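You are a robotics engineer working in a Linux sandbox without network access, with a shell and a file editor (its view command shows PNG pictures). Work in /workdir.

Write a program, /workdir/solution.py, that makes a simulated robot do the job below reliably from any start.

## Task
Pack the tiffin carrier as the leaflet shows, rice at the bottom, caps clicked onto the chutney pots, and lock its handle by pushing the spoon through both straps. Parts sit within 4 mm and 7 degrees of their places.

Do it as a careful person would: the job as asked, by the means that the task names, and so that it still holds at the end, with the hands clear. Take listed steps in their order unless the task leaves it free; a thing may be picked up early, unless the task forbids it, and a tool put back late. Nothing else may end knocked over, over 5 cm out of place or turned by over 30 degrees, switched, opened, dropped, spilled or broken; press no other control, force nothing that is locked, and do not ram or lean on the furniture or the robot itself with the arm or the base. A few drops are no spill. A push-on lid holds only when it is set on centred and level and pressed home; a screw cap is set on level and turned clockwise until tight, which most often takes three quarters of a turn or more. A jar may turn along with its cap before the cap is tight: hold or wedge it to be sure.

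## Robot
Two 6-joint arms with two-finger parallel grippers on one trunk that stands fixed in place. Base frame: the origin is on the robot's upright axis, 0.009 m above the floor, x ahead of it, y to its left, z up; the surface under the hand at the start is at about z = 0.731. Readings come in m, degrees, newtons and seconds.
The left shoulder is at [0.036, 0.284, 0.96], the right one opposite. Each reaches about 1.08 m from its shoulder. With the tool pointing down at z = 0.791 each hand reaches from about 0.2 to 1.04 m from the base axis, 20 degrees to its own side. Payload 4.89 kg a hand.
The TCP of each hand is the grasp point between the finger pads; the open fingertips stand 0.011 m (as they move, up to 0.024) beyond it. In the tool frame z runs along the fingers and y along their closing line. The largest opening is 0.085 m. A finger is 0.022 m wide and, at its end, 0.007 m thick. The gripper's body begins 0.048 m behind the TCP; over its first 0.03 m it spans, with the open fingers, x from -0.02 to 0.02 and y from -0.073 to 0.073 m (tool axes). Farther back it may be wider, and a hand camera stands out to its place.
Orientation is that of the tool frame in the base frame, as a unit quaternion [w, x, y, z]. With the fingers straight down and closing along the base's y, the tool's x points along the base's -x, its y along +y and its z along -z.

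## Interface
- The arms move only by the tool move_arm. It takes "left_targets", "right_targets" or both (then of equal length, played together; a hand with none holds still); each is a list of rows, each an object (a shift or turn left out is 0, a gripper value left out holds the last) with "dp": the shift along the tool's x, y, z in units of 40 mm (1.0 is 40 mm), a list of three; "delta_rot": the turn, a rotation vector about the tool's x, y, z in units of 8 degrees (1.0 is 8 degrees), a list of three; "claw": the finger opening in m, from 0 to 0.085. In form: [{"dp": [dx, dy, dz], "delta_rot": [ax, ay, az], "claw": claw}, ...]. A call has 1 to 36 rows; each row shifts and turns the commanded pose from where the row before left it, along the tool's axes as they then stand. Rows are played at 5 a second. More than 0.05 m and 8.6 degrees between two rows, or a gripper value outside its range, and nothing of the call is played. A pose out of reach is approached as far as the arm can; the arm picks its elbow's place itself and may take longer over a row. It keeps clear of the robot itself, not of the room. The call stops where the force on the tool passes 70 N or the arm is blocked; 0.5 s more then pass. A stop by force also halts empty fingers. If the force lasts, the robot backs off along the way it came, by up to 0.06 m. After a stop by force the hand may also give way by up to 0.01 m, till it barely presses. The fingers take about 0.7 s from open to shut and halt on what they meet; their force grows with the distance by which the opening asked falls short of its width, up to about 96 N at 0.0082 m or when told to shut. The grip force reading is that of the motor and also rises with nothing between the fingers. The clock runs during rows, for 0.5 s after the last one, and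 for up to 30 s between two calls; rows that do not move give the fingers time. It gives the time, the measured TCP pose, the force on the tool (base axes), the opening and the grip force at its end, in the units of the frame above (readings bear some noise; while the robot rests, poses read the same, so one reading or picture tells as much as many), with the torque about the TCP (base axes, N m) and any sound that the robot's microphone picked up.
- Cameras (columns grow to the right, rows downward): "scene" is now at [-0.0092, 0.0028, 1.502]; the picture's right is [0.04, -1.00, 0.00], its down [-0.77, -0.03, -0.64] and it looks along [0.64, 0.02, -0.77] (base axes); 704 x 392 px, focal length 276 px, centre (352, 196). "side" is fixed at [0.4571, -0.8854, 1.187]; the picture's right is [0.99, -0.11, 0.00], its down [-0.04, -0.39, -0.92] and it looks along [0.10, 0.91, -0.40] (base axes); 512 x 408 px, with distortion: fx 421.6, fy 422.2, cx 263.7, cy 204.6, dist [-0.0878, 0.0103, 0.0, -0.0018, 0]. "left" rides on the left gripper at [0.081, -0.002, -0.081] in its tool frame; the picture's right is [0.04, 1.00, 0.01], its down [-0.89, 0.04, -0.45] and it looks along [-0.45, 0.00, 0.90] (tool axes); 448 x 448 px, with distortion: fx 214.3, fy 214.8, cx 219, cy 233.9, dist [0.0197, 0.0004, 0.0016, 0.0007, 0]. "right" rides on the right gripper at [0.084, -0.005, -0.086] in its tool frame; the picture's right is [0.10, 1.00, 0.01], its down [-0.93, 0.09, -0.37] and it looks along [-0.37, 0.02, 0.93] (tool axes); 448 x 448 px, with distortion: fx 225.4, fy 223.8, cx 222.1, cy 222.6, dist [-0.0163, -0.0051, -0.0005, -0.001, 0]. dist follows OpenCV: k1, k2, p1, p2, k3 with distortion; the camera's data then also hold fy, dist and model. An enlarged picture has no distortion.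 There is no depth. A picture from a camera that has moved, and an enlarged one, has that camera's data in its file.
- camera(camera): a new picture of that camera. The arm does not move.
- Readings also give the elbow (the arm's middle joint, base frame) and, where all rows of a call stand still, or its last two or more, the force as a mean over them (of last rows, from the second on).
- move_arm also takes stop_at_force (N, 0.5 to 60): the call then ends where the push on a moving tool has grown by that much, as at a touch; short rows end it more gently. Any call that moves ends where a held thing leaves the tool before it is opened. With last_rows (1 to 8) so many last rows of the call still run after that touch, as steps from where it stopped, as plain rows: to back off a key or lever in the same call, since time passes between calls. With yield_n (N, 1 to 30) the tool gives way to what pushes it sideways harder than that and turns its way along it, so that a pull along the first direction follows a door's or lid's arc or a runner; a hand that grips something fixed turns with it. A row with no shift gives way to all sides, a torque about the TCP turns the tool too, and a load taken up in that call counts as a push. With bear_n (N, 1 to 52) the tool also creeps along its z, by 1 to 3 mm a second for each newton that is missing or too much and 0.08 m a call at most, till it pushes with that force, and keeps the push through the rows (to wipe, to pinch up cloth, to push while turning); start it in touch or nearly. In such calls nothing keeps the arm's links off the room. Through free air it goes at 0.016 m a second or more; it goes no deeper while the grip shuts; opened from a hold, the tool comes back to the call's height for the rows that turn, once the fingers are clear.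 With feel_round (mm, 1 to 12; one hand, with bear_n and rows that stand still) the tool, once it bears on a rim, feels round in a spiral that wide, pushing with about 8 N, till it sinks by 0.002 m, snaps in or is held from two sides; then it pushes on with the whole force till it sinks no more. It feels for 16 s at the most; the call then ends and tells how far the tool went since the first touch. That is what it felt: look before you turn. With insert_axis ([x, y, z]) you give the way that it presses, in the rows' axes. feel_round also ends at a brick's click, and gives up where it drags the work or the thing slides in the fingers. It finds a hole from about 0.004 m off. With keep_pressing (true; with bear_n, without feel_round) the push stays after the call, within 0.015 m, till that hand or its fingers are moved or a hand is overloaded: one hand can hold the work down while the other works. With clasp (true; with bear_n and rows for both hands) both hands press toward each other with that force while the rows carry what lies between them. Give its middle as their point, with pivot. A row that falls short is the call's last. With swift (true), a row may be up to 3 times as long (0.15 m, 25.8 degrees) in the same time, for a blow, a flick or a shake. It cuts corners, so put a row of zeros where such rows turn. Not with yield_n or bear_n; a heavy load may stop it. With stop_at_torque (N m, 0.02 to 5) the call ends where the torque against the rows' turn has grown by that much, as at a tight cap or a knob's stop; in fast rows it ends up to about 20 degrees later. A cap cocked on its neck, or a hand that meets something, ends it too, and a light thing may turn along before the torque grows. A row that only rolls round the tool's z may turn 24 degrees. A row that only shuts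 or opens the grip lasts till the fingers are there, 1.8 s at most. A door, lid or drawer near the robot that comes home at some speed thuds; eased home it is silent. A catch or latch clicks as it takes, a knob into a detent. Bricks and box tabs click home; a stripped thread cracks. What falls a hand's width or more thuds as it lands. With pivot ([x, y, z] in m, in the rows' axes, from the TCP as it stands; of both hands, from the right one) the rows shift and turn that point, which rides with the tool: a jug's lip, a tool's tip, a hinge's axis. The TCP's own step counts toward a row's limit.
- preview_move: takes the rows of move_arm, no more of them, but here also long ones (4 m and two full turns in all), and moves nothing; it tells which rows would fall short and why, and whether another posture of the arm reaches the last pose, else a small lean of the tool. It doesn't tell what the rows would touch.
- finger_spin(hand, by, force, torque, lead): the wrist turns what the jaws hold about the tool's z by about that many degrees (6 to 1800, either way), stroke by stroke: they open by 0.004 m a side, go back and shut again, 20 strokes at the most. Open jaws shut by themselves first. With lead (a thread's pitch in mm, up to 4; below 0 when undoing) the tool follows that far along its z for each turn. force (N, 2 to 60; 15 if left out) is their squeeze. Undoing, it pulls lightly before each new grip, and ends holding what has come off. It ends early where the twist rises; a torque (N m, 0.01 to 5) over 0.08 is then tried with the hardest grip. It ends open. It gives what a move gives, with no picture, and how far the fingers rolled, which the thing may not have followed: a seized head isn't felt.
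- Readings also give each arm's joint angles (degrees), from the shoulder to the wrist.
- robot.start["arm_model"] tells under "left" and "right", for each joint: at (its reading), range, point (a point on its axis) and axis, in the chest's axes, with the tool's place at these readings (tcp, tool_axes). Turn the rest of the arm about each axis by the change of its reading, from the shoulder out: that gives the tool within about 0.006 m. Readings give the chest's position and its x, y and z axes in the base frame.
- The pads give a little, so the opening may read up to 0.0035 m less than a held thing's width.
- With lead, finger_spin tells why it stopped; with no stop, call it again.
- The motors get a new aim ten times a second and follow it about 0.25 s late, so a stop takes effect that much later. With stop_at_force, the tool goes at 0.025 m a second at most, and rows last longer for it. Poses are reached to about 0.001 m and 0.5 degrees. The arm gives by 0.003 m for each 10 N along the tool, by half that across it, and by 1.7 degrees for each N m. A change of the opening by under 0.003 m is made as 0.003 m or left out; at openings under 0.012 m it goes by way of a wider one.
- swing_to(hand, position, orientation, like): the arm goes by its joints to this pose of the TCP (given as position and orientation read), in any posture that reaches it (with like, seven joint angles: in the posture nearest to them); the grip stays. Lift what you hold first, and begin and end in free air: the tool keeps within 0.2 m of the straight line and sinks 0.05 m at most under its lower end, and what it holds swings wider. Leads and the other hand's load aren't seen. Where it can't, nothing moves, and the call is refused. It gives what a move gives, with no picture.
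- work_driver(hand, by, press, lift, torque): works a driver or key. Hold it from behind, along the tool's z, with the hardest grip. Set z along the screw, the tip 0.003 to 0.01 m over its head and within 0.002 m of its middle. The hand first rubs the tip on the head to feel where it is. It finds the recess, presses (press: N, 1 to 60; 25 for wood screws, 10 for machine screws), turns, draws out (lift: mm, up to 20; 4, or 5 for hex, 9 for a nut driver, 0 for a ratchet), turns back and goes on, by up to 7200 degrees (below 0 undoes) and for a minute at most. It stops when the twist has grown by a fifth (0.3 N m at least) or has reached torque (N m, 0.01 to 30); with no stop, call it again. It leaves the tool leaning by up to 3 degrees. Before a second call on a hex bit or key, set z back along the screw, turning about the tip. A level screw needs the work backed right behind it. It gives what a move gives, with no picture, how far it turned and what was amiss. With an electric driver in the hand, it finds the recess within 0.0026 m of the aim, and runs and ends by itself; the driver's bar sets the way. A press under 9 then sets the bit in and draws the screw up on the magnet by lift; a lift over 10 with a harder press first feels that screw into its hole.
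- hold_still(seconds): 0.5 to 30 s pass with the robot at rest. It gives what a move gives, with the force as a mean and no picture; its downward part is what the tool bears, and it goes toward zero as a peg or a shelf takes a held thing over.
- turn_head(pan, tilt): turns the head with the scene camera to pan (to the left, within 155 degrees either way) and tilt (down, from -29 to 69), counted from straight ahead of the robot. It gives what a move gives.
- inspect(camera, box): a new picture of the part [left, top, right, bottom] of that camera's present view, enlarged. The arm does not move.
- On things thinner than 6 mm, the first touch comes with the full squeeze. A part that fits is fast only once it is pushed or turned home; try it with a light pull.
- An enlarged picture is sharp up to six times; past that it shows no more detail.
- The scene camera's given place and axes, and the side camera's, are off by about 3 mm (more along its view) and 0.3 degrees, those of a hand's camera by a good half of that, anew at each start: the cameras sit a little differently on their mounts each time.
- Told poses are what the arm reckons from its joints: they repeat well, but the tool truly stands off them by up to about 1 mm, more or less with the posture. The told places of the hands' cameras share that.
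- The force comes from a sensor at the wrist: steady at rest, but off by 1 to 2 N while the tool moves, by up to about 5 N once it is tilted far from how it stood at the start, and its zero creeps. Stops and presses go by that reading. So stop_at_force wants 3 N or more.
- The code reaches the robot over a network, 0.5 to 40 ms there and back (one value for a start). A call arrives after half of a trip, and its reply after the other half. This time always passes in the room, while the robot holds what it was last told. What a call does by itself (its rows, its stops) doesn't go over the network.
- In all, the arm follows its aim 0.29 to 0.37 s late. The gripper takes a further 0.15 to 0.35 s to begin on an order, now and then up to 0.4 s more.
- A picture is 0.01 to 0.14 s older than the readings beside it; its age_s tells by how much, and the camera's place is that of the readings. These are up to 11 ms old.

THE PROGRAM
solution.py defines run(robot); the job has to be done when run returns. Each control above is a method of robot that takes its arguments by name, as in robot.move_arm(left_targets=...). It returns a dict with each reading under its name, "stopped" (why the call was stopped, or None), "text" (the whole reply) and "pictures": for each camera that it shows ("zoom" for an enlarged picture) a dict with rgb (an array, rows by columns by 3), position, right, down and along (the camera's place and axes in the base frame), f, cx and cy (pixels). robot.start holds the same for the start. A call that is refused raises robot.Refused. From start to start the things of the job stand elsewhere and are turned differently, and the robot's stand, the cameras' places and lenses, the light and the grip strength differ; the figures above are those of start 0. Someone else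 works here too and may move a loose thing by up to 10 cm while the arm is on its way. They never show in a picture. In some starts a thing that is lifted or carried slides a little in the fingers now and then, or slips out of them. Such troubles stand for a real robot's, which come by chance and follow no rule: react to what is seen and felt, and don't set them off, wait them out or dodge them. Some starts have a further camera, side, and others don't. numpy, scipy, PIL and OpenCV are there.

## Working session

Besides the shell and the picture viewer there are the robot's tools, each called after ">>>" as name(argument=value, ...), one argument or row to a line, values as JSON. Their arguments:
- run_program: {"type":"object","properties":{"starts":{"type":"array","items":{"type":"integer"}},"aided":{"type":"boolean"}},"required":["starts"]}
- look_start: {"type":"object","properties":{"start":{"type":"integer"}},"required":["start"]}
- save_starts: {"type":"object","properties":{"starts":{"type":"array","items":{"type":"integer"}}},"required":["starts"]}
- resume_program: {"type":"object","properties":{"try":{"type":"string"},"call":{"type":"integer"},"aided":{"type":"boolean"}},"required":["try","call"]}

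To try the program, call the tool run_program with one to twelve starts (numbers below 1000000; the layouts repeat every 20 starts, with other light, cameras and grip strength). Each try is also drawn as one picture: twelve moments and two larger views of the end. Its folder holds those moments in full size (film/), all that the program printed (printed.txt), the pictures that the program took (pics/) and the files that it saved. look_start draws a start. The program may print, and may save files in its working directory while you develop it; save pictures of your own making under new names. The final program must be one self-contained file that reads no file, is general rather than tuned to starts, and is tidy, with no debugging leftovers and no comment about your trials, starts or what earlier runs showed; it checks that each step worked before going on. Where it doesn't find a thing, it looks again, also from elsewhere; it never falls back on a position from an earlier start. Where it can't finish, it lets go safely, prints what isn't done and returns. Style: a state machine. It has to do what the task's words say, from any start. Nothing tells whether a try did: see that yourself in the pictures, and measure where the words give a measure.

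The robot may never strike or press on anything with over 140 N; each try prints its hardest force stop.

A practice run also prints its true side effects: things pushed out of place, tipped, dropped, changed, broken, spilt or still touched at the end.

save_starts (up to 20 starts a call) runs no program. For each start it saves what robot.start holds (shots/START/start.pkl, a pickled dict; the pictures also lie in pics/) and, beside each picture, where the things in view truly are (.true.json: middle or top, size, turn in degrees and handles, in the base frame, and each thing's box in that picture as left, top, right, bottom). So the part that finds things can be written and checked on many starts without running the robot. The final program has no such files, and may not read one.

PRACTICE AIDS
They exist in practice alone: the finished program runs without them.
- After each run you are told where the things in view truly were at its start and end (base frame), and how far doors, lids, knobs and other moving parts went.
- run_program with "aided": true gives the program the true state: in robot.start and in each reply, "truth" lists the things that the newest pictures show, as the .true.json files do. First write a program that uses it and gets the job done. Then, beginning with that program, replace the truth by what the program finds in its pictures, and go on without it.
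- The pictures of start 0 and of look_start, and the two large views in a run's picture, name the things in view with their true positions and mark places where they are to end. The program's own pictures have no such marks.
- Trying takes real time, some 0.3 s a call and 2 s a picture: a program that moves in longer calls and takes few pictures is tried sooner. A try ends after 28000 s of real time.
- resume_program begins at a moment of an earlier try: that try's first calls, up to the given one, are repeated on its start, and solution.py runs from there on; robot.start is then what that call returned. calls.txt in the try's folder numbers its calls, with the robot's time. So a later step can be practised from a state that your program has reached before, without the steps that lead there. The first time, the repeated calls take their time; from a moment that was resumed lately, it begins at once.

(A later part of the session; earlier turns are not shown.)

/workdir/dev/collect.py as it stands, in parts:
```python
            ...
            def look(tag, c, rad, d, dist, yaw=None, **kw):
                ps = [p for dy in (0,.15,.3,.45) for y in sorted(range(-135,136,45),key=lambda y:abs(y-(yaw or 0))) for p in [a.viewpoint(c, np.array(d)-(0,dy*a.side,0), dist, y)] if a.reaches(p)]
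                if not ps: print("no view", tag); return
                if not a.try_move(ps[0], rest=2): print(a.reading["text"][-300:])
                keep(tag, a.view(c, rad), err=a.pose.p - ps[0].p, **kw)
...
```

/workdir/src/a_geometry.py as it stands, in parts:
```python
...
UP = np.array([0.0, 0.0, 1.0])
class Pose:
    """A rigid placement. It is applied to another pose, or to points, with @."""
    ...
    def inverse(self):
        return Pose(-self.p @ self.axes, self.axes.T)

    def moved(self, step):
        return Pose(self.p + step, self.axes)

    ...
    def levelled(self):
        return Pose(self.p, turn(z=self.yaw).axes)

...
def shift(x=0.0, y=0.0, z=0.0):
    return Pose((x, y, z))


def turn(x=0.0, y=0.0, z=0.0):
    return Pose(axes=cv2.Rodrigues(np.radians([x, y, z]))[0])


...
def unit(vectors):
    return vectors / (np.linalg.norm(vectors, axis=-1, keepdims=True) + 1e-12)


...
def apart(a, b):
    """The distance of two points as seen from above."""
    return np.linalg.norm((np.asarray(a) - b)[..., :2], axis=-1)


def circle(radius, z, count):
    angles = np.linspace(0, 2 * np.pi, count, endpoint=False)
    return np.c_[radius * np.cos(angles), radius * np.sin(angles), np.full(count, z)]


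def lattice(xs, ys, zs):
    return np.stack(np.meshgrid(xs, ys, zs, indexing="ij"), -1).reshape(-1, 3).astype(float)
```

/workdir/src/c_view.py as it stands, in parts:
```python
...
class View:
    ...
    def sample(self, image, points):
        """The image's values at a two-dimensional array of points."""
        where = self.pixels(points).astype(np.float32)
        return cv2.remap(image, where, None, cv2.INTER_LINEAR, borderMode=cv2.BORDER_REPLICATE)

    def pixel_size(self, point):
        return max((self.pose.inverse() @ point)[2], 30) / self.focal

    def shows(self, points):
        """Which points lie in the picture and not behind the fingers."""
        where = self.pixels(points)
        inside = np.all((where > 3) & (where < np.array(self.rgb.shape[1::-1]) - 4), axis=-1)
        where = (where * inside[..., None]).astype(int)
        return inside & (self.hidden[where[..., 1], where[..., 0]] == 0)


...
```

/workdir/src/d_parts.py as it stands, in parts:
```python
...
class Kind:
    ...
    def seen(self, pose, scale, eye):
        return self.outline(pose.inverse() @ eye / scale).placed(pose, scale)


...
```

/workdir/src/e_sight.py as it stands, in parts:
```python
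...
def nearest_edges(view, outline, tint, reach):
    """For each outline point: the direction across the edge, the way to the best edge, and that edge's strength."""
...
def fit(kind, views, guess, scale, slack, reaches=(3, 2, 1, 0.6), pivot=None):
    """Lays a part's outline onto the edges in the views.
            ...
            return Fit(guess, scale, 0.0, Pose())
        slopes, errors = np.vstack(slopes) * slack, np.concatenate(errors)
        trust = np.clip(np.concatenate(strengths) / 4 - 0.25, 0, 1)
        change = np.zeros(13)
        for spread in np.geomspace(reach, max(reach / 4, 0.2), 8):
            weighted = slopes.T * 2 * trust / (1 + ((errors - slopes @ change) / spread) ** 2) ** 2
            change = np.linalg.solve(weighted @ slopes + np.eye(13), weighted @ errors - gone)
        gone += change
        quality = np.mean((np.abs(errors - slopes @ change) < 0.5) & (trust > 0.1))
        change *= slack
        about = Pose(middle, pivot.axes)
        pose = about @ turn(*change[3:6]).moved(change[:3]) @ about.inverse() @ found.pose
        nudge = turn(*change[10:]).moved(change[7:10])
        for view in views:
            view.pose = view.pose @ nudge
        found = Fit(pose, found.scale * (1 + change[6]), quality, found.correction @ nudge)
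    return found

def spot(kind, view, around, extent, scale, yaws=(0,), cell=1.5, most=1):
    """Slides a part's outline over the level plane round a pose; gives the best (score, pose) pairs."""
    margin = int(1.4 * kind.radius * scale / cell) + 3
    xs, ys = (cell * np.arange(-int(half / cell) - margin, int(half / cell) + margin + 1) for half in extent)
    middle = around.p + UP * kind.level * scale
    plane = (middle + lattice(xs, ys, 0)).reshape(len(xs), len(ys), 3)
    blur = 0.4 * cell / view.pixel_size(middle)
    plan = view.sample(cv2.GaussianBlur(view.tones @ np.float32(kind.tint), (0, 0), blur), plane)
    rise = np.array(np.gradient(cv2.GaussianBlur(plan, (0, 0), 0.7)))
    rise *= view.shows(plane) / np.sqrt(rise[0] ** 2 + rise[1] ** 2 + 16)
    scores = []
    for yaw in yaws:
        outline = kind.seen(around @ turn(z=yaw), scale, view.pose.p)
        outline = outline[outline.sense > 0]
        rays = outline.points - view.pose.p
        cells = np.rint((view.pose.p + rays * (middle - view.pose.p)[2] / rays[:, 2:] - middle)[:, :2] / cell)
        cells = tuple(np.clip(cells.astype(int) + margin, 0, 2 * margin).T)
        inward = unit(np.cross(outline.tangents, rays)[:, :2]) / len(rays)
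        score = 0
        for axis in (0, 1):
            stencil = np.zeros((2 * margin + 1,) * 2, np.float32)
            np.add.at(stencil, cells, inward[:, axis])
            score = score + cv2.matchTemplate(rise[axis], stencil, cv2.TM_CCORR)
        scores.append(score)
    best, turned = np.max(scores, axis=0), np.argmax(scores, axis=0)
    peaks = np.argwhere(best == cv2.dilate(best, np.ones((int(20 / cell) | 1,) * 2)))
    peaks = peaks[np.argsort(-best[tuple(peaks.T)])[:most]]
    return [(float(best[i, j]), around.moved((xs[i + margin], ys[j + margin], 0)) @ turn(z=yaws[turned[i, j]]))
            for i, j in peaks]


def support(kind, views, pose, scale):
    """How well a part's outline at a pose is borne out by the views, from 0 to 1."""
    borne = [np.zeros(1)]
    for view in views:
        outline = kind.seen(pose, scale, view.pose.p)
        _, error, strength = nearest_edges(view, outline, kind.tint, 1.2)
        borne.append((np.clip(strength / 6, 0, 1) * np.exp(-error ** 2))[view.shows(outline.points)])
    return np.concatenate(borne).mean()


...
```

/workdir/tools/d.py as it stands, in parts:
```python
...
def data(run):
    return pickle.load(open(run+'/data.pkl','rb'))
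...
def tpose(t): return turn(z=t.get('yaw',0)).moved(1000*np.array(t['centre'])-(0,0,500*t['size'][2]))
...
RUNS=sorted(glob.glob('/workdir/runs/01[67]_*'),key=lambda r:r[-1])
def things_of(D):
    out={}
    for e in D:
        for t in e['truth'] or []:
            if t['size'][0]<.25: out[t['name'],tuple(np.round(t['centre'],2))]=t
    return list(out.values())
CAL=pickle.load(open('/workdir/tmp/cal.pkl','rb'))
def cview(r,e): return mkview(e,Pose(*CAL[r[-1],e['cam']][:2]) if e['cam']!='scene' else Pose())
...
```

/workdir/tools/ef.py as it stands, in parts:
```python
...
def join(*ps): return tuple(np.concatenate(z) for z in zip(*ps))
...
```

```bash
cd /workdir && python - <<'E'
s=open('src/e_sight.py').read()
i=s.index('def spot(')
s=s[:i]+'''def spot(kind, view, around, extent, scale, yaws=(0,), cell=1.5, most=1):
    """Slides a part's outline over the level plane round a pose; gives the best (score, pose) pairs."""
    margin = int(1.3 * kind.radius * scale / cell) + 3
    xs, ys = (cell * np.arange(-int(half / cell) - margin, int(half / cell) + margin + 1) for half in extent)
    middle = around.p + UP * kind.level * scale
    plane = (middle + lattice(xs, ys, 0)).reshape(len(xs), len(ys), 3)
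    blur = 0.4 * cell / view.pixel_size(middle)
    plan = view.sample(cv2.GaussianBlur(view.tones @ np.float32(kind.tint), (0, 0), blur), plane)
    rise = np.array(np.gradient(cv2.GaussianBlur(plan, (0, 0), 0.7)))
    rise *= view.shows(plane) / np.sqrt(rise[0] ** 2 + rise[1] ** 2 + 16)
    scores = []
    for yaw in yaws:
        outline = kind.seen(around @ turn(z=yaw), scale, view.pose.p)
        outline = outline[outline.sense > 0]
        rays = outline.points - view.pose.p
        inward = unit(np.cross(outline.tangents, rays)[:, :2])
        cells = (view.pose.p + rays * (middle - view.pose.p)[2] / rays[:, 2:] - middle)[:, :2] / cell - inward / 2
        cells = tuple(np.clip(np.rint(cells).astype(int) + margin, 0, 2 * margin).T)
        score = 0
        for axis in (0, 1):
            stencil = np.zeros((2 * margin + 1,) * 2, np.float32)
            np.add.at(stencil, cells, inward[:, axis] / len(rays))
            score = score + cv2.matchTemplate(rise[axis], stencil, cv2.TM_CCORR)
        scores.append(score)
    best, turned = np.max(scores, axis=0), np.argmax(scores, axis=0)
    peaks = np.argwhere(best == cv2.dilate(best, np.ones((int(20 / cell) | 1,) * 2)))
    peaks = peaks[np.argsort(-best[tuple(peaks.T)])[:most]]
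    return [(float(best[i, j]), around.moved((xs[i + margin], ys[j + margin], 0)) @ turn(z=yaws[turned[i, j]]))
            for i, j in peaks]


def support(kind, views, pose, scale):
    """How well a part's outline at a pose is borne out by the views, from 0 to 1."""
    borne = [np.zeros(1)]
    for view in views:
        outline = kind.seen(pose, scale, view.pose.p)
        _, error, strength = nearest_edges(view, outline, kind.tint, 1.2)
        borne.append((np.clip(strength / 6, 0, 1) * np.exp(-error ** 2))[view.shows(outline.points)])
    return np.concatenate(borne).mean()


def triangulate(kind, views, guess, scale, extent):
    """Spots a part near a guess in each view and puts it where the lines of sight meet."""
    lift = UP * kind.level * scale
    yaws = range(-6, 7) if len(kind.yaws) > 1 else (0,)
    weights, total = 1e-3 * np.eye(3), 1e-3 * (guess.p + lift)
    for view in views:
        _, pose = spot(kind, view, guess, (extent, extent), scale, yaws, 1.0)[0]
        ray = unit(pose.p + lift - view.pose.p)
        weights += np.eye(3) - np.outer(ray, ray)
        total += view.pose.p - ray * (ray @ view.pose.p)
    return Pose(np.linalg.solve(weights, total) - lift, pose.axes)


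def measure(kind, views, guess, scale, extent=25):
    """The pose of a part near a guess. It counts as level unless a tilt suits the views clearly better."""
    pose = triangulate(kind, views, guess.levelled(), scale, extent)
    if kind in TINS:
        pose = max((pose @ turn(z=yaw) for yaw in np.arange(0, 180, 1.5)), key=lambda p: support(kind, views, p, scale))
    twist = 3 * bool(kind.period)
    level = fit(kind, views, pose, scale, (5, 5, 5, 0, 0, twist))
    if kind in (FRAME, LADDU):
        return level
    middle = shift(z=kind.level * scale)
    starts = [pose @ middle @ turn(*lean) for lean in (circle(20, 0, 4) if kind.radius < 30 else [(0, 0)])]
    tilted = max((fit(kind, views, start @ middle.inverse(), scale, (5, 5, 5, 15, 15, twist), (4, 3, 2, 1, 1, 0.6), start)
                  for start in starts), key=lambda found: found.quality)
    return tilted if tilted.quality > level.quality + 0.06 else level


@dataclass
class Look:
    """A part's face in a picture: its colour, how much brighter it is than its surroundings, and how broken up."""
    warmth: float
    green: float
    contrast: float
    roughness: float


def look_of(kind, view, pose, scale):
    rings = np.array([circle(kind.radius * share, kind.level, 48) for share in (0.2, 0.4, 0.5, 0.6, 1.25)])
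    tones = view.sample(view.tones, pose @ (scale * rings))
    light = tones[:4].mean(axis=2)
    red, green, blue = np.moveaxis(tones[:4], 2, 0) / light
    return Look(np.median(red - blue), np.percentile(green - np.maximum(red, blue), 75),
                light.mean() / np.median(tones[4]), 10 * np.abs(np.diff(light[2:], 2)).mean() / light.mean())


# The least share of the outline that has to be seen, and the look. Earlier kinds cover later ones.
SIGNS = {
    LEAFLET: (0.60, lambda look: True),
    FRAME: (0.78, lambda look: look.roughness < 0.3),
    LID: (0.80, lambda look: look.roughness < 0.17),
    RICE_TIN: (0.45, lambda look: look.warmth > 0.22 and look.roughness > 0.3),
    GREEN_TIN: (0.45, lambda look: look.green > 0.075),
    QUARTERED_TIN: (0.45, lambda look: look.warmth <= 0.22 and look.green <= 0.075 and look.roughness >= 0.17),
    SPOON: (0.85, lambda look: True),
    HANDLE: (0.80, lambda look: True),
    CAP: (0.50, lambda look: look.warmth < -0.15),
    POT: (0.50, lambda look: look.warmth > 0.15 and look.green < -0.07),
    LADDU: (0.60, lambda look: look.warmth > 0.3),
    IDLI: (0.50, lambda look: abs(look.warmth) <= 0.15 and look.contrast > 1.3 and look.roughness < 0.25),
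}


def recognise(kind, view, around, extent, scale):
    """The likely places of parts of a kind in a view, the best first."""
    least, suits = SIGNS[kind]
    cell = 4 if kind is LEAFLET else 2.5 if len(kind.yaws) > 1 else 1.5
    return [(score, pose) for score, pose in spot(kind, view, Pose(around), extent, scale, kind.yaws, cell, 10)
            if score > least and suits(look_of(kind, view, pose, scale))]
'''
s=s.replace("quality = np.mean((np.abs(errors - slopes @ change) < 0.5) & (trust > 0.1))","quality = np.mean(np.exp(-2 * (errors - slopes @ change) ** 2) * (trust > 0.1))")
open('src/e_sight.py','w').write(s)
E
cat > tmp/t2.py <<'E'
import sys; sys.path.insert(0,'tools')
from d import *
import time
from collections import defaultdict
t0=time.time(); best={}
for r in RUNS:
    D,_=data(r); T=things_of(D); s=CAL[r[-1],'left'][2]; z=tpose([t for t in T if 'rice' in t['name']][0]).p[2]
    if len(sys.argv)>1: s=1.035; z=748
    T.append([e['thing'] for e in D if e['tag']=='frame'][0])
    for e in D:
        if e['tag'] not in('scene','sweep')[:1 if len(sys.argv)>1 else 2]: continue
        v=cview(r,e); h,w=v.rgb.shape[:2]; d=v.pose.axes@np.r_[(np.array([w/2,h/2 if w>h else h/3])-v.middle)/v.focal,1]; c=v.pose.p+d*(z-v.pose.p[2])/d[2]
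        for K in SIGNS:
            for sc,p in recognise(K,v,c,(190,230),s):
                near=[t for t in T if apart(tpose(t).p,p.p)<30]; ins=[t for t in T if apart(tpose(t).p,p.p)<t['size'][1]*500+35]
                nm=near[0]['name'] if near else ('in ' +ins[0]['name'] if ins else '-')
                f=fit(K,[v],p,s,(4,4,0,0,0,3*bool(K.period),.03))
                k=(K.name,nm,r[-1],e['tag'],str(near[0]['centre']) if near else str(np.round(p.p[:2]/40)))
                if k not in best or best[k][0]<sc: best[k]=(sc,f.quality,f.scale/s,*p.p[:2])
print(time.time()-t0)
G=defaultdict(list)
for k,x in best.items(): G[k[:2]].append(x)
for k in sorted(G):
    a=np.array(G[k]); print('%-13s %-26s n=%3d'%(*k,len(a)),' '.join('%s %5.2f..%5.2f'%(n,x.min(),x.max()) for n,x in zip(('sc','q','s'),a.T)))
    if k[1]=='-': print('    ',[(kk[2],kk[3][:2],*np.round(x[:2],2).tolist(),*np.round(x[3:]).tolist()) for kk,x in best.items() if kk[:2]==k][:26])
E
python tmp/t2.py > tmp/o1.txt & python tmp/t2.py x > tmp/o2.txt; wait; cat tmp/o1.txt; grep -v '^  ' tmp/o2.txt | grep -v ' in '
```

```text
67.57814717292786
cap           blue pot cap               n= 32 sc  0.61.. 0.97 q  0.26.. 0.98 s  0.96.. 1.02
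frame         frame                      n=  8 sc  0.83.. 0.94 q  0.75.. 0.87 s  0.99.. 1.01
green tin     green lined tiffin tin     n= 16 sc  0.56.. 0.78 q  0.48.. 0.61 s  1.00.. 1.02
handle        -                          n=  2 sc  0.80.. 0.81 q  0.21.. 0.28 s  0.99.. 1.01
     [('7', 'sc', 0.81, 0.28, 415.0, -225.0), ('7', 'sc', 0.8, 0.21, 411.0, -130.0)]
handle        tiffin carrier handle      n=  8 sc  0.92.. 0.97 q  0.68.. 0.92 s  0.99.. 1.01
idli          green lined tiffin tin     n=  4 sc  0.53.. 0.64 q  0.32.. 0.49 s  0.99.. 1.02
idli          in green lined tiffin tin  n= 17 sc  0.65.. 0.94 q  0.26.. 0.86 s  0.94.. 1.00
idli          in quartered tiffin tin    n=  6 sc  0.52.. 0.81 q  0.23.. 0.34 s  0.99.. 1.05
idli          small idli                 n= 64 sc  0.54.. 0.99 q  0.26.. 1.00 s  0.96.. 1.01
laddu         chutney pot                n= 26 sc  0.62.. 0.85 q  0.18.. 0.45 s  0.97.. 1.01
laddu         laddu                      n= 29 sc  0.71.. 0.98 q  0.73.. 0.98 s  0.95.. 0.99
leaflet       -                          n=184 sc  0.60.. 0.96 q  0.15.. 0.93 s  0.97.. 1.02
     [('0', 'sc', 0.76, 0.74, 436.0, -386.0), ('0', 'sc', 0.72, 0.69, 432.0, -270.0), ('0', 'sc', 0.71, 0.72, 440.0, -434.0), ('0', 'sc', 0.68, 0.68, 436.0, -314.0), ('0', 'sc', 0.72, 0.73, 423.0, -95.0), ('0', 'sc', 0.7, 0.71, 423.0, -43.0), ('0', 'sc', 0.69, 0.73, 419.0, 69.0), ('0', 'sc', 0.69, 0.72, 415.0, 101.0), ('0', 'sc', 0.68, 0.72, 423.0, -15.0), ('0', 'sc', 0.64, 0.32, 471.0, 109.0), ('0', 'sc', 0.67, 0.7, 411.0, 253.0), ('0', 'sc', 0.65, 0.67, 403.0, 433.0), ('0', 'sc', 0.65, 0.71, 407.0, 361.0), ('0', 'sc', 0.65, 0.71, 403.0, 389.0), ('0', 'sc', 0.64, 0.15, 403.0, 285.0), ('0', 'sc', 0.64, 0.71, 407.0, 309.0), ('0', 'sc', 0.95, 0.93, 859.0, -14.0), ('0', 'sc', 0.7, 0.21,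 867.0, -70.0), ('0', 'sc', 0.66, 0.68, 863.0, -50.0), ('0', 'sc', 0.62, 0.16, 871.0, -106.0), ('0', 'sw', 0.61, 0.72, 415.0, 204.0), ('1', 'sc', 0.69, 0.73, 374.0, -412.0), ('1', 'sc', 0.69, 0.79, 374.0, -428.0), ('1', 'sc', 0.69, 0.81, 366.0, -260.0), ('1', 'sc', 0.69, 0.71, 366.0, -284.0), ('1', 'sc', 0.68, 0.73, 370.0, -308.0)]
leaflet       chutney pot                n=  1 sc  0.61.. 0.61 q  0.55.. 0.55 s  1.00.. 1.00
leaflet       in frame                   n=  4 sc  0.64.. 0.73 q  0.71.. 0.76 s  0.98.. 1.01
leaflet       in green lined tiffin tin  n=  1 sc  0.64.. 0.64 q  0.31.. 0.31 s  1.00.. 1.00
leaflet       in laddu                   n=  2 sc  0.66.. 0.70 q  0.73.. 0.74 s  1.00.. 1.01
leaflet       in lemon rice tin          n=  1 sc  0.64.. 0.64 q  0.76.. 0.76 s  1.00.. 1.00
leaflet       in long locking spoon      n=  2 sc  0.60.. 0.66 q  0.29.. 0.32 s  0.99.. 0.99
leaflet       in quartered tiffin tin    n=  4 sc  0.60.. 0.62 q  0.25.. 0.69 s  1.00.. 1.01
leaflet       in small idli              n=  6 sc  0.62.. 0.74 q  0.60.. 0.72 s  0.99.. 1.01
leaflet       in tiffin lid              n=  5 sc  0.60.. 0.69 q  0.26.. 0.75 s  1.00.. 1.00
lid           tiffin lid                 n= 16 sc  0.94.. 0.99 q  0.70.. 0.84 s  0.99.. 1.01
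pot           -                          n=  8 sc  0.50.. 0.57 q  0.13.. 0.19 s  0.98.. 1.02
     [('0', 'sc', 0.53, 0.16, 424.0, -97.0), ('3', 'sc', 0.51, 0.17, 382.0, -95.0), ('4', 'sc', 0.5, 0.18, 380.0, -211.0), ('4', 'sc', 0.57, 0.18, 420.0, 54.0), ('4', 'sc', 0.54, 0.17, 405.0, -69.0), ('4', 'sc', 0.56, 0.19, 430.0, 157.0), ('4', 'sc', 0.5, 0.19, 427.0, 127.0), ('6', 'sc', 0.52, 0.13, 427.0, -70.0)]
pot           chutney pot                n= 31 sc  0.59.. 0.98 q  0.60.. 0.70 s  1.02.. 1.05
pot           in lemon rice tin          n=  1 sc  0.52.. 0.52 q  0.27.. 0.27 s  1.00.. 1.00
pot           laddu                      n=  1 sc  0.51.. 0.51 q  0.30.. 0.30 s  1.02.. 1.02
pot           lemon rice tin             n=  1 sc  0.51.. 0.51 q  0.35.. 0.35 s  0.99.. 0.99
quartered tin quartered tiffin tin       n= 16 sc  0.57.. 0.81 q  0.48.. 0.60 s  1.00.. 1.01
rice tin      lemon rice tin             n= 16 sc  0.47.. 0.78 q  0.48.. 0.54 s  1.00.. 1.02
spoon         long locking spoon         n=  8 sc  0.96.. 0.99 q  0.80.. 0.92 s  1.00.. 1.01
43.2448296546936
cap           blue pot cap               n= 16 sc  0.58.. 0.96 q  0.24.. 0.98 s  0.94.. 1.04
frame         frame                      n=  6 sc  0.87.. 0.94 q  0.76.. 0.87 s  0.99.. 1.04
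green tin     green lined tiffin tin     n=  5 sc  0.47.. 0.78 q  0.50.. 0.61 s  0.97.. 1.02
handle        -                          n=  1 sc  0.81.. 0.81 q  0.33.. 0.33 s  0.97.. 0.97
handle        tiffin carrier handle      n=  8 sc  0.90.. 0.97 q  0.49.. 0.92 s  0.96.. 1.04
idli          green lined tiffin tin     n=  3 sc  0.51.. 0.59 q  0.41.. 0.49 s  1.00.. 1.01
idli          small idli                 n= 32 sc  0.51.. 0.99 q  0.26.. 0.98 s  0.94.. 1.03
laddu         chutney pot                n= 12 sc  0.64.. 0.88 q  0.25.. 0.47 s  0.98.. 1.01
laddu         laddu                      n= 16 sc  0.71.. 0.97 q  0.73.. 0.98 s  0.93.. 1.01
leaflet       -                          n=179 sc  0.60.. 0.98 q  0.13.. 0.94 s  0.98.. 1.02
leaflet       chutney pot                n=  1 sc  0.61.. 0.61 q  0.26.. 0.26 s  1.00.. 1.00
lid           frame                      n=  3 sc  0.90.. 0.93 q  0.59.. 0.60 s  0.99.. 1.00
lid           tiffin lid                 n=  6 sc  0.94.. 0.98 q  0.71.. 0.77 s  1.00.. 1.04
pot           -                          n=  7 sc  0.51.. 0.58 q  0.10.. 0.19 s  0.97.. 0.99
pot           chutney pot                n= 13 sc  0.58.. 0.98 q  0.64.. 0.70 s  0.99.. 1.07
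pot           laddu                      n=  2 sc  0.51.. 0.52 q  0.29.. 0.31 s  1.01.. 1.01
pot           lemon rice tin             n=  1 sc  0.50.. 0.50 q  0.35.. 0.35 s  0.99.. 0.99
quartered tin quartered tiffin tin       n=  6 sc  0.47.. 0.82 q  0.50.. 0.58 s  0.97.. 1.05
rice tin      lemon rice tin             n=  4 sc  0.49.. 0.74 q  0.47.. 0.53 s  0.97.. 1.01
spoon         long locking spoon         n=  8 sc  0.96.. 0.98 q  0.79.. 0.92 s  0.97.. 1.05
```

```bash
cd /workdir && grep -h -o "stopped[^|]*" runs/0{05,09,10,13,14,15}_start0/printed.txt | cut -c1-150 | sort | uniq -c | sort -rn | head -5; grep -h -i "stop\|snap" runs/0{10,14}_start0/printed.txt | cut -c1-260 | head -12; sed -n 1,12p runs/010_start0/printed.txt | cut -c1-250; cat exp/lib1.py | head -50
```

```text
      2 stopped in row 5 (right hand): the force on the tool changed by as much as was asked; the commanded pose now lies on the row's line, as far along as t
      2 stopped in row 3 (right hand): the force on the tool changed by as much as was asked; the commanded pose now lies on the row's line, as far along as t
      1 stopped in row 7 (right hand): the force on the tool changed by as much as was asked; the commanded pose now lies on the row's line, as far along as t
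      1 stopped in row 4 (right hand): the force on the tool changed by as much as was asked; the commanded pose now lies on the row's line, as far along as t
      1 stopped in row 24 (left hand): the force on the tool changed by as much as was asked; the commanded pose now lies on the row's line, as far along as t
[336.0] r go  err [-0.1 -0.1  3.6] 0.26 p=[0.7249, 0.0319, 0.8931] F=[0.4, 0.1, 1.6] T=[0.01, 0.04, -0.02] w=0.0119 g=0.1 ["stopped in row 14 (right hand): the force on the tool changed by as much as was asked; the commanded pose now lies on the row's line, as
[341.7] r bear 20 p=[0.7254, 0.0323, 0.8913] F=[-1.0, -1.8, 19.4] T=[0.01, 0.03, -0.03] w=0.0119 g=0.2 ['heard: snap']
[367.6] r go  err [ 0.5  0.9 20.1] 0.46 p=[0.6465, -0.0701, 0.7967] F=[0.7, 0.4, -0.4] T=[-0.06, 0.11, -0.02] w=0.042 g=0.0 ["stopped in row 5 (right hand): the force on the tool changed by as much as was asked; the commanded pose now lies on the row's line, a
[446.9] r go  err [0.7 0.5 5. ] 0.16 p=[0.6948, 0.0316, 0.9098] F=[0.1, 0.0, 1.2] T=[-0.07, 0.03, 0.0] w=0.0476 g=74.2 ["stopped in row 15 (right hand): the force on the tool changed by as much as was asked; the commanded pose now lies on the row's line, as fa
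[460.3] r go  err [-1.1 -0.  37.7] 0.48 p=[0.578, 0.0122, 0.8432] F=[-0.2, -0.3, 0.7] T=[0.05, -0.02, -0.02] w=0.0304 g=0.0 ["stopped in row 7 (right hand): the force on the tool changed by as much as was asked; the commanded pose now lies on the row's line, a
[575.0] r go  err [ 0.5 -4.3  0.8] 0.25 p=[0.7098, -0.228, 0.918] F=[-1.4, -1.3, 0.6] T=[0.1, -0.22, -0.06] w=0.0281 g=96.0 ["stopped in row 5 (right hand): the force on the tool changed by as much as was asked; the commanded pose now lies on the row's line, a
[577.3] r go  err [  1.2 -14.6   0.7] 0.25 p=[0.7099, -0.2278, 0.9179] F=[-2.6, -1.1, -0.3] T=[0.22, -0.32, -0.16] w=0.0281 g=95.3 ["stopped in row 3 (right hand): the force on the tool changed by as much as was asked; the commanded pose now lies on the row's 
[578.4] r go  err [   6.5 -131.5    0.7] 0.25 p=[0.7091, -0.2278, 0.9179] F=[-2.4, -0.9, 0.4] T=[0.14, -0.3, -0.14] w=0.0281 g=95.3 ["stopped in row 2 (right hand): the force on the tool changed by as much as was asked; the commanded pose now lies on the row's
[579.8] r go  err [   6.9 -138.2    0.6] 0.25 p=[0.7091, -0.2276, 0.9178] F=[-2.1, -1.5, 0.6] T=[0.12, -0.25, -0.12] w=0.0281 g=95.6 ["stopped in row 4 (right hand): the force on the tool changed by as much as was asked; the commanded pose now lies on the row'
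[582.1] r go  err [   7.7 -151.2    0.6] 0.25 p=[0.7092, -0.2276, 0.9178] F=[-1.4, -1.5, 0.4] T=[0.16, -0.2, -0.06] w=0.0281 g=96.0 ["stopped in row 3 (right hand): the force on the tool changed by as much as was asked; the commanded pose now lies on the row's
[331.1] r go  err [ 0.3 -0.1 -0.4] 0.26 p=[0.7253, 0.0319, 0.9896] F=[0.3, -0.2, 1.1] T=[0.03, 0.03, -0.03] w=0.0119 g=0.4 
[332.7] r go  err [-0.4  0.  -0.6] 0.26 p=[0.7246, 0.032, 0.9009] F=[-0.2, -0.7, 0.9] T=[0.11, 0.01, -0.01] w=0.0116 g=0.2 
[336.0] r go  err [-0.1 -0.1  3.6] 0.26 p=[0.7249, 0.0319, 0.8931] F=[0.4, 0.1, 1.6] T=[0.01, 0.04, -0.02] w=0.0119 g=0.1 ["stopped in row 14 (right hand): the force on the tool changed by as much as was asked; the commanded pose now lies on the row'
[337.2] r rest p=[0.7249, 0.0319, 0.8931] F=[0.4, 0.1, 1.2] T=[0.02, 0.05, -0.02] w=0.0119 g=0.1 
[339.4] r bear 10 p=[0.7257, 0.0324, 0.8927] F=[-0.7, -0.7, 12.0] T=[0.0, 0.11, -0.02] w=0.0119 g=0.1 
   TRUTH {('chutney pot', '[0.726, 0.033, 0.849]', 178.0, 0, '[0.835, 0.863]'), ('blue pot cap', '[0.726, 0.033, 0.863]', 21.0, 0, '[0.857, 0.868]')}
[341.7] r bear 20 p=[0.7254, 0.0323, 0.8913] F=[-1.0, -1.8, 19.4] T=[0.01, 0.03, -0.03] w=0.0119 g=0.2 ['heard: snap']
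   TRUTH {('blue pot cap', '[0.726, 0.033, 0.862]', 21.0, 0, '[0.856, 0.867]'), ('chutney pot', '[0.726, 0.033, 0.849]', 178.0, 0, '[0.835, 0.863]')}
[344.0] r bear 30 p=[0.7259, 0.0324, 0.8911] F=[-1.8, -0.8, 29.2] T=[0.04, 0.08, -0.02] w=0.0119 g=0.4 
   TRUTH {('blue pot cap', '[0.726, 0.033, 0.862]', 21.0, 0, '[0.856, 0.867]'), ('chutney pot', '[0.726, 0.033, 0.849]', 178.0, 0, '[0.835, 0.862]')}
[346.3] r bear 40 p=[0.7266, 0.0328, 0.891] F=[-2.2, -1.5, 40.2] T=[0.01, 0.14, -0.03] w=0.0119 g=1.4 
   TRUTH {('blue pot cap', '[0.727, 0.034, 0.861]', 21.0, 0, '[0.856, 0.867]'), ('chutney pot', '[0.727, 0.034, 0.849]', 178.0, 0, '[0.835, 0.862]')}
def tip(w): return np.sqrt(.0575**2-(w/2-.0057)**2)-.033
class H2(H):
    cp=None
    def sync(s): s.cp,s.cR=s.p,s.R
    def go(s,p=None,R=None,v=0.04,w=8,claw=None,still=2,tag='',**kw):
        if s.cp is None: s.sync()
        p=s.cp if p is None else np.array(p,float); R=s.cR if R is None else R
        rows=s.rows(p,R,s.cp,s.cR,v,w,claw)+[{}]*still
        for i in range(0,len(rows),36):
            r=s.call(rows[i:i+36],**kw)
            if r['stopped']: break
        s.show('go %s err %s %.2f'%(tag,np.round((s.p-p)*1000,1),Rot.from_matrix(R.T@s.R).magnitude()*57.3))
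        s.cp,s.cR=p,R
        if r['stopped']: s.cp=s.p
        return r
    def by(s,d,**k):
        if s.cp is None: s.sync()
        return s.go(s.cp+d,**k)
    def z(s,z,**k):
        if s.cp is None: s.sync()
        return s.go([s.cp[0],s.cp[1],z],**k)
    def rest(s,n=3): r=s.call([{}]*n); s.show('rest'); return r
    def T(s,name):
        r=s.robot.camera(camera='scene')
        print('   TRUTH',[(t['centre'],t['yaw'],t['tilt'],t['foot_top_z']) for t in tr(r,name)])
def setup(robot):
    st={'r':robot.start}
    if 'left_position' not in robot.start: st['r']=robot.hold_still(seconds=0.5)
    return H2(robot,'left',st),H2(robot,'right',st)
FY=92.1
FC={'left':np.array([.6961,.0315,.7452]),'right':np.array([.6953,.0313,.7451])}
def u(a): return Rz(a)[:,0]
```

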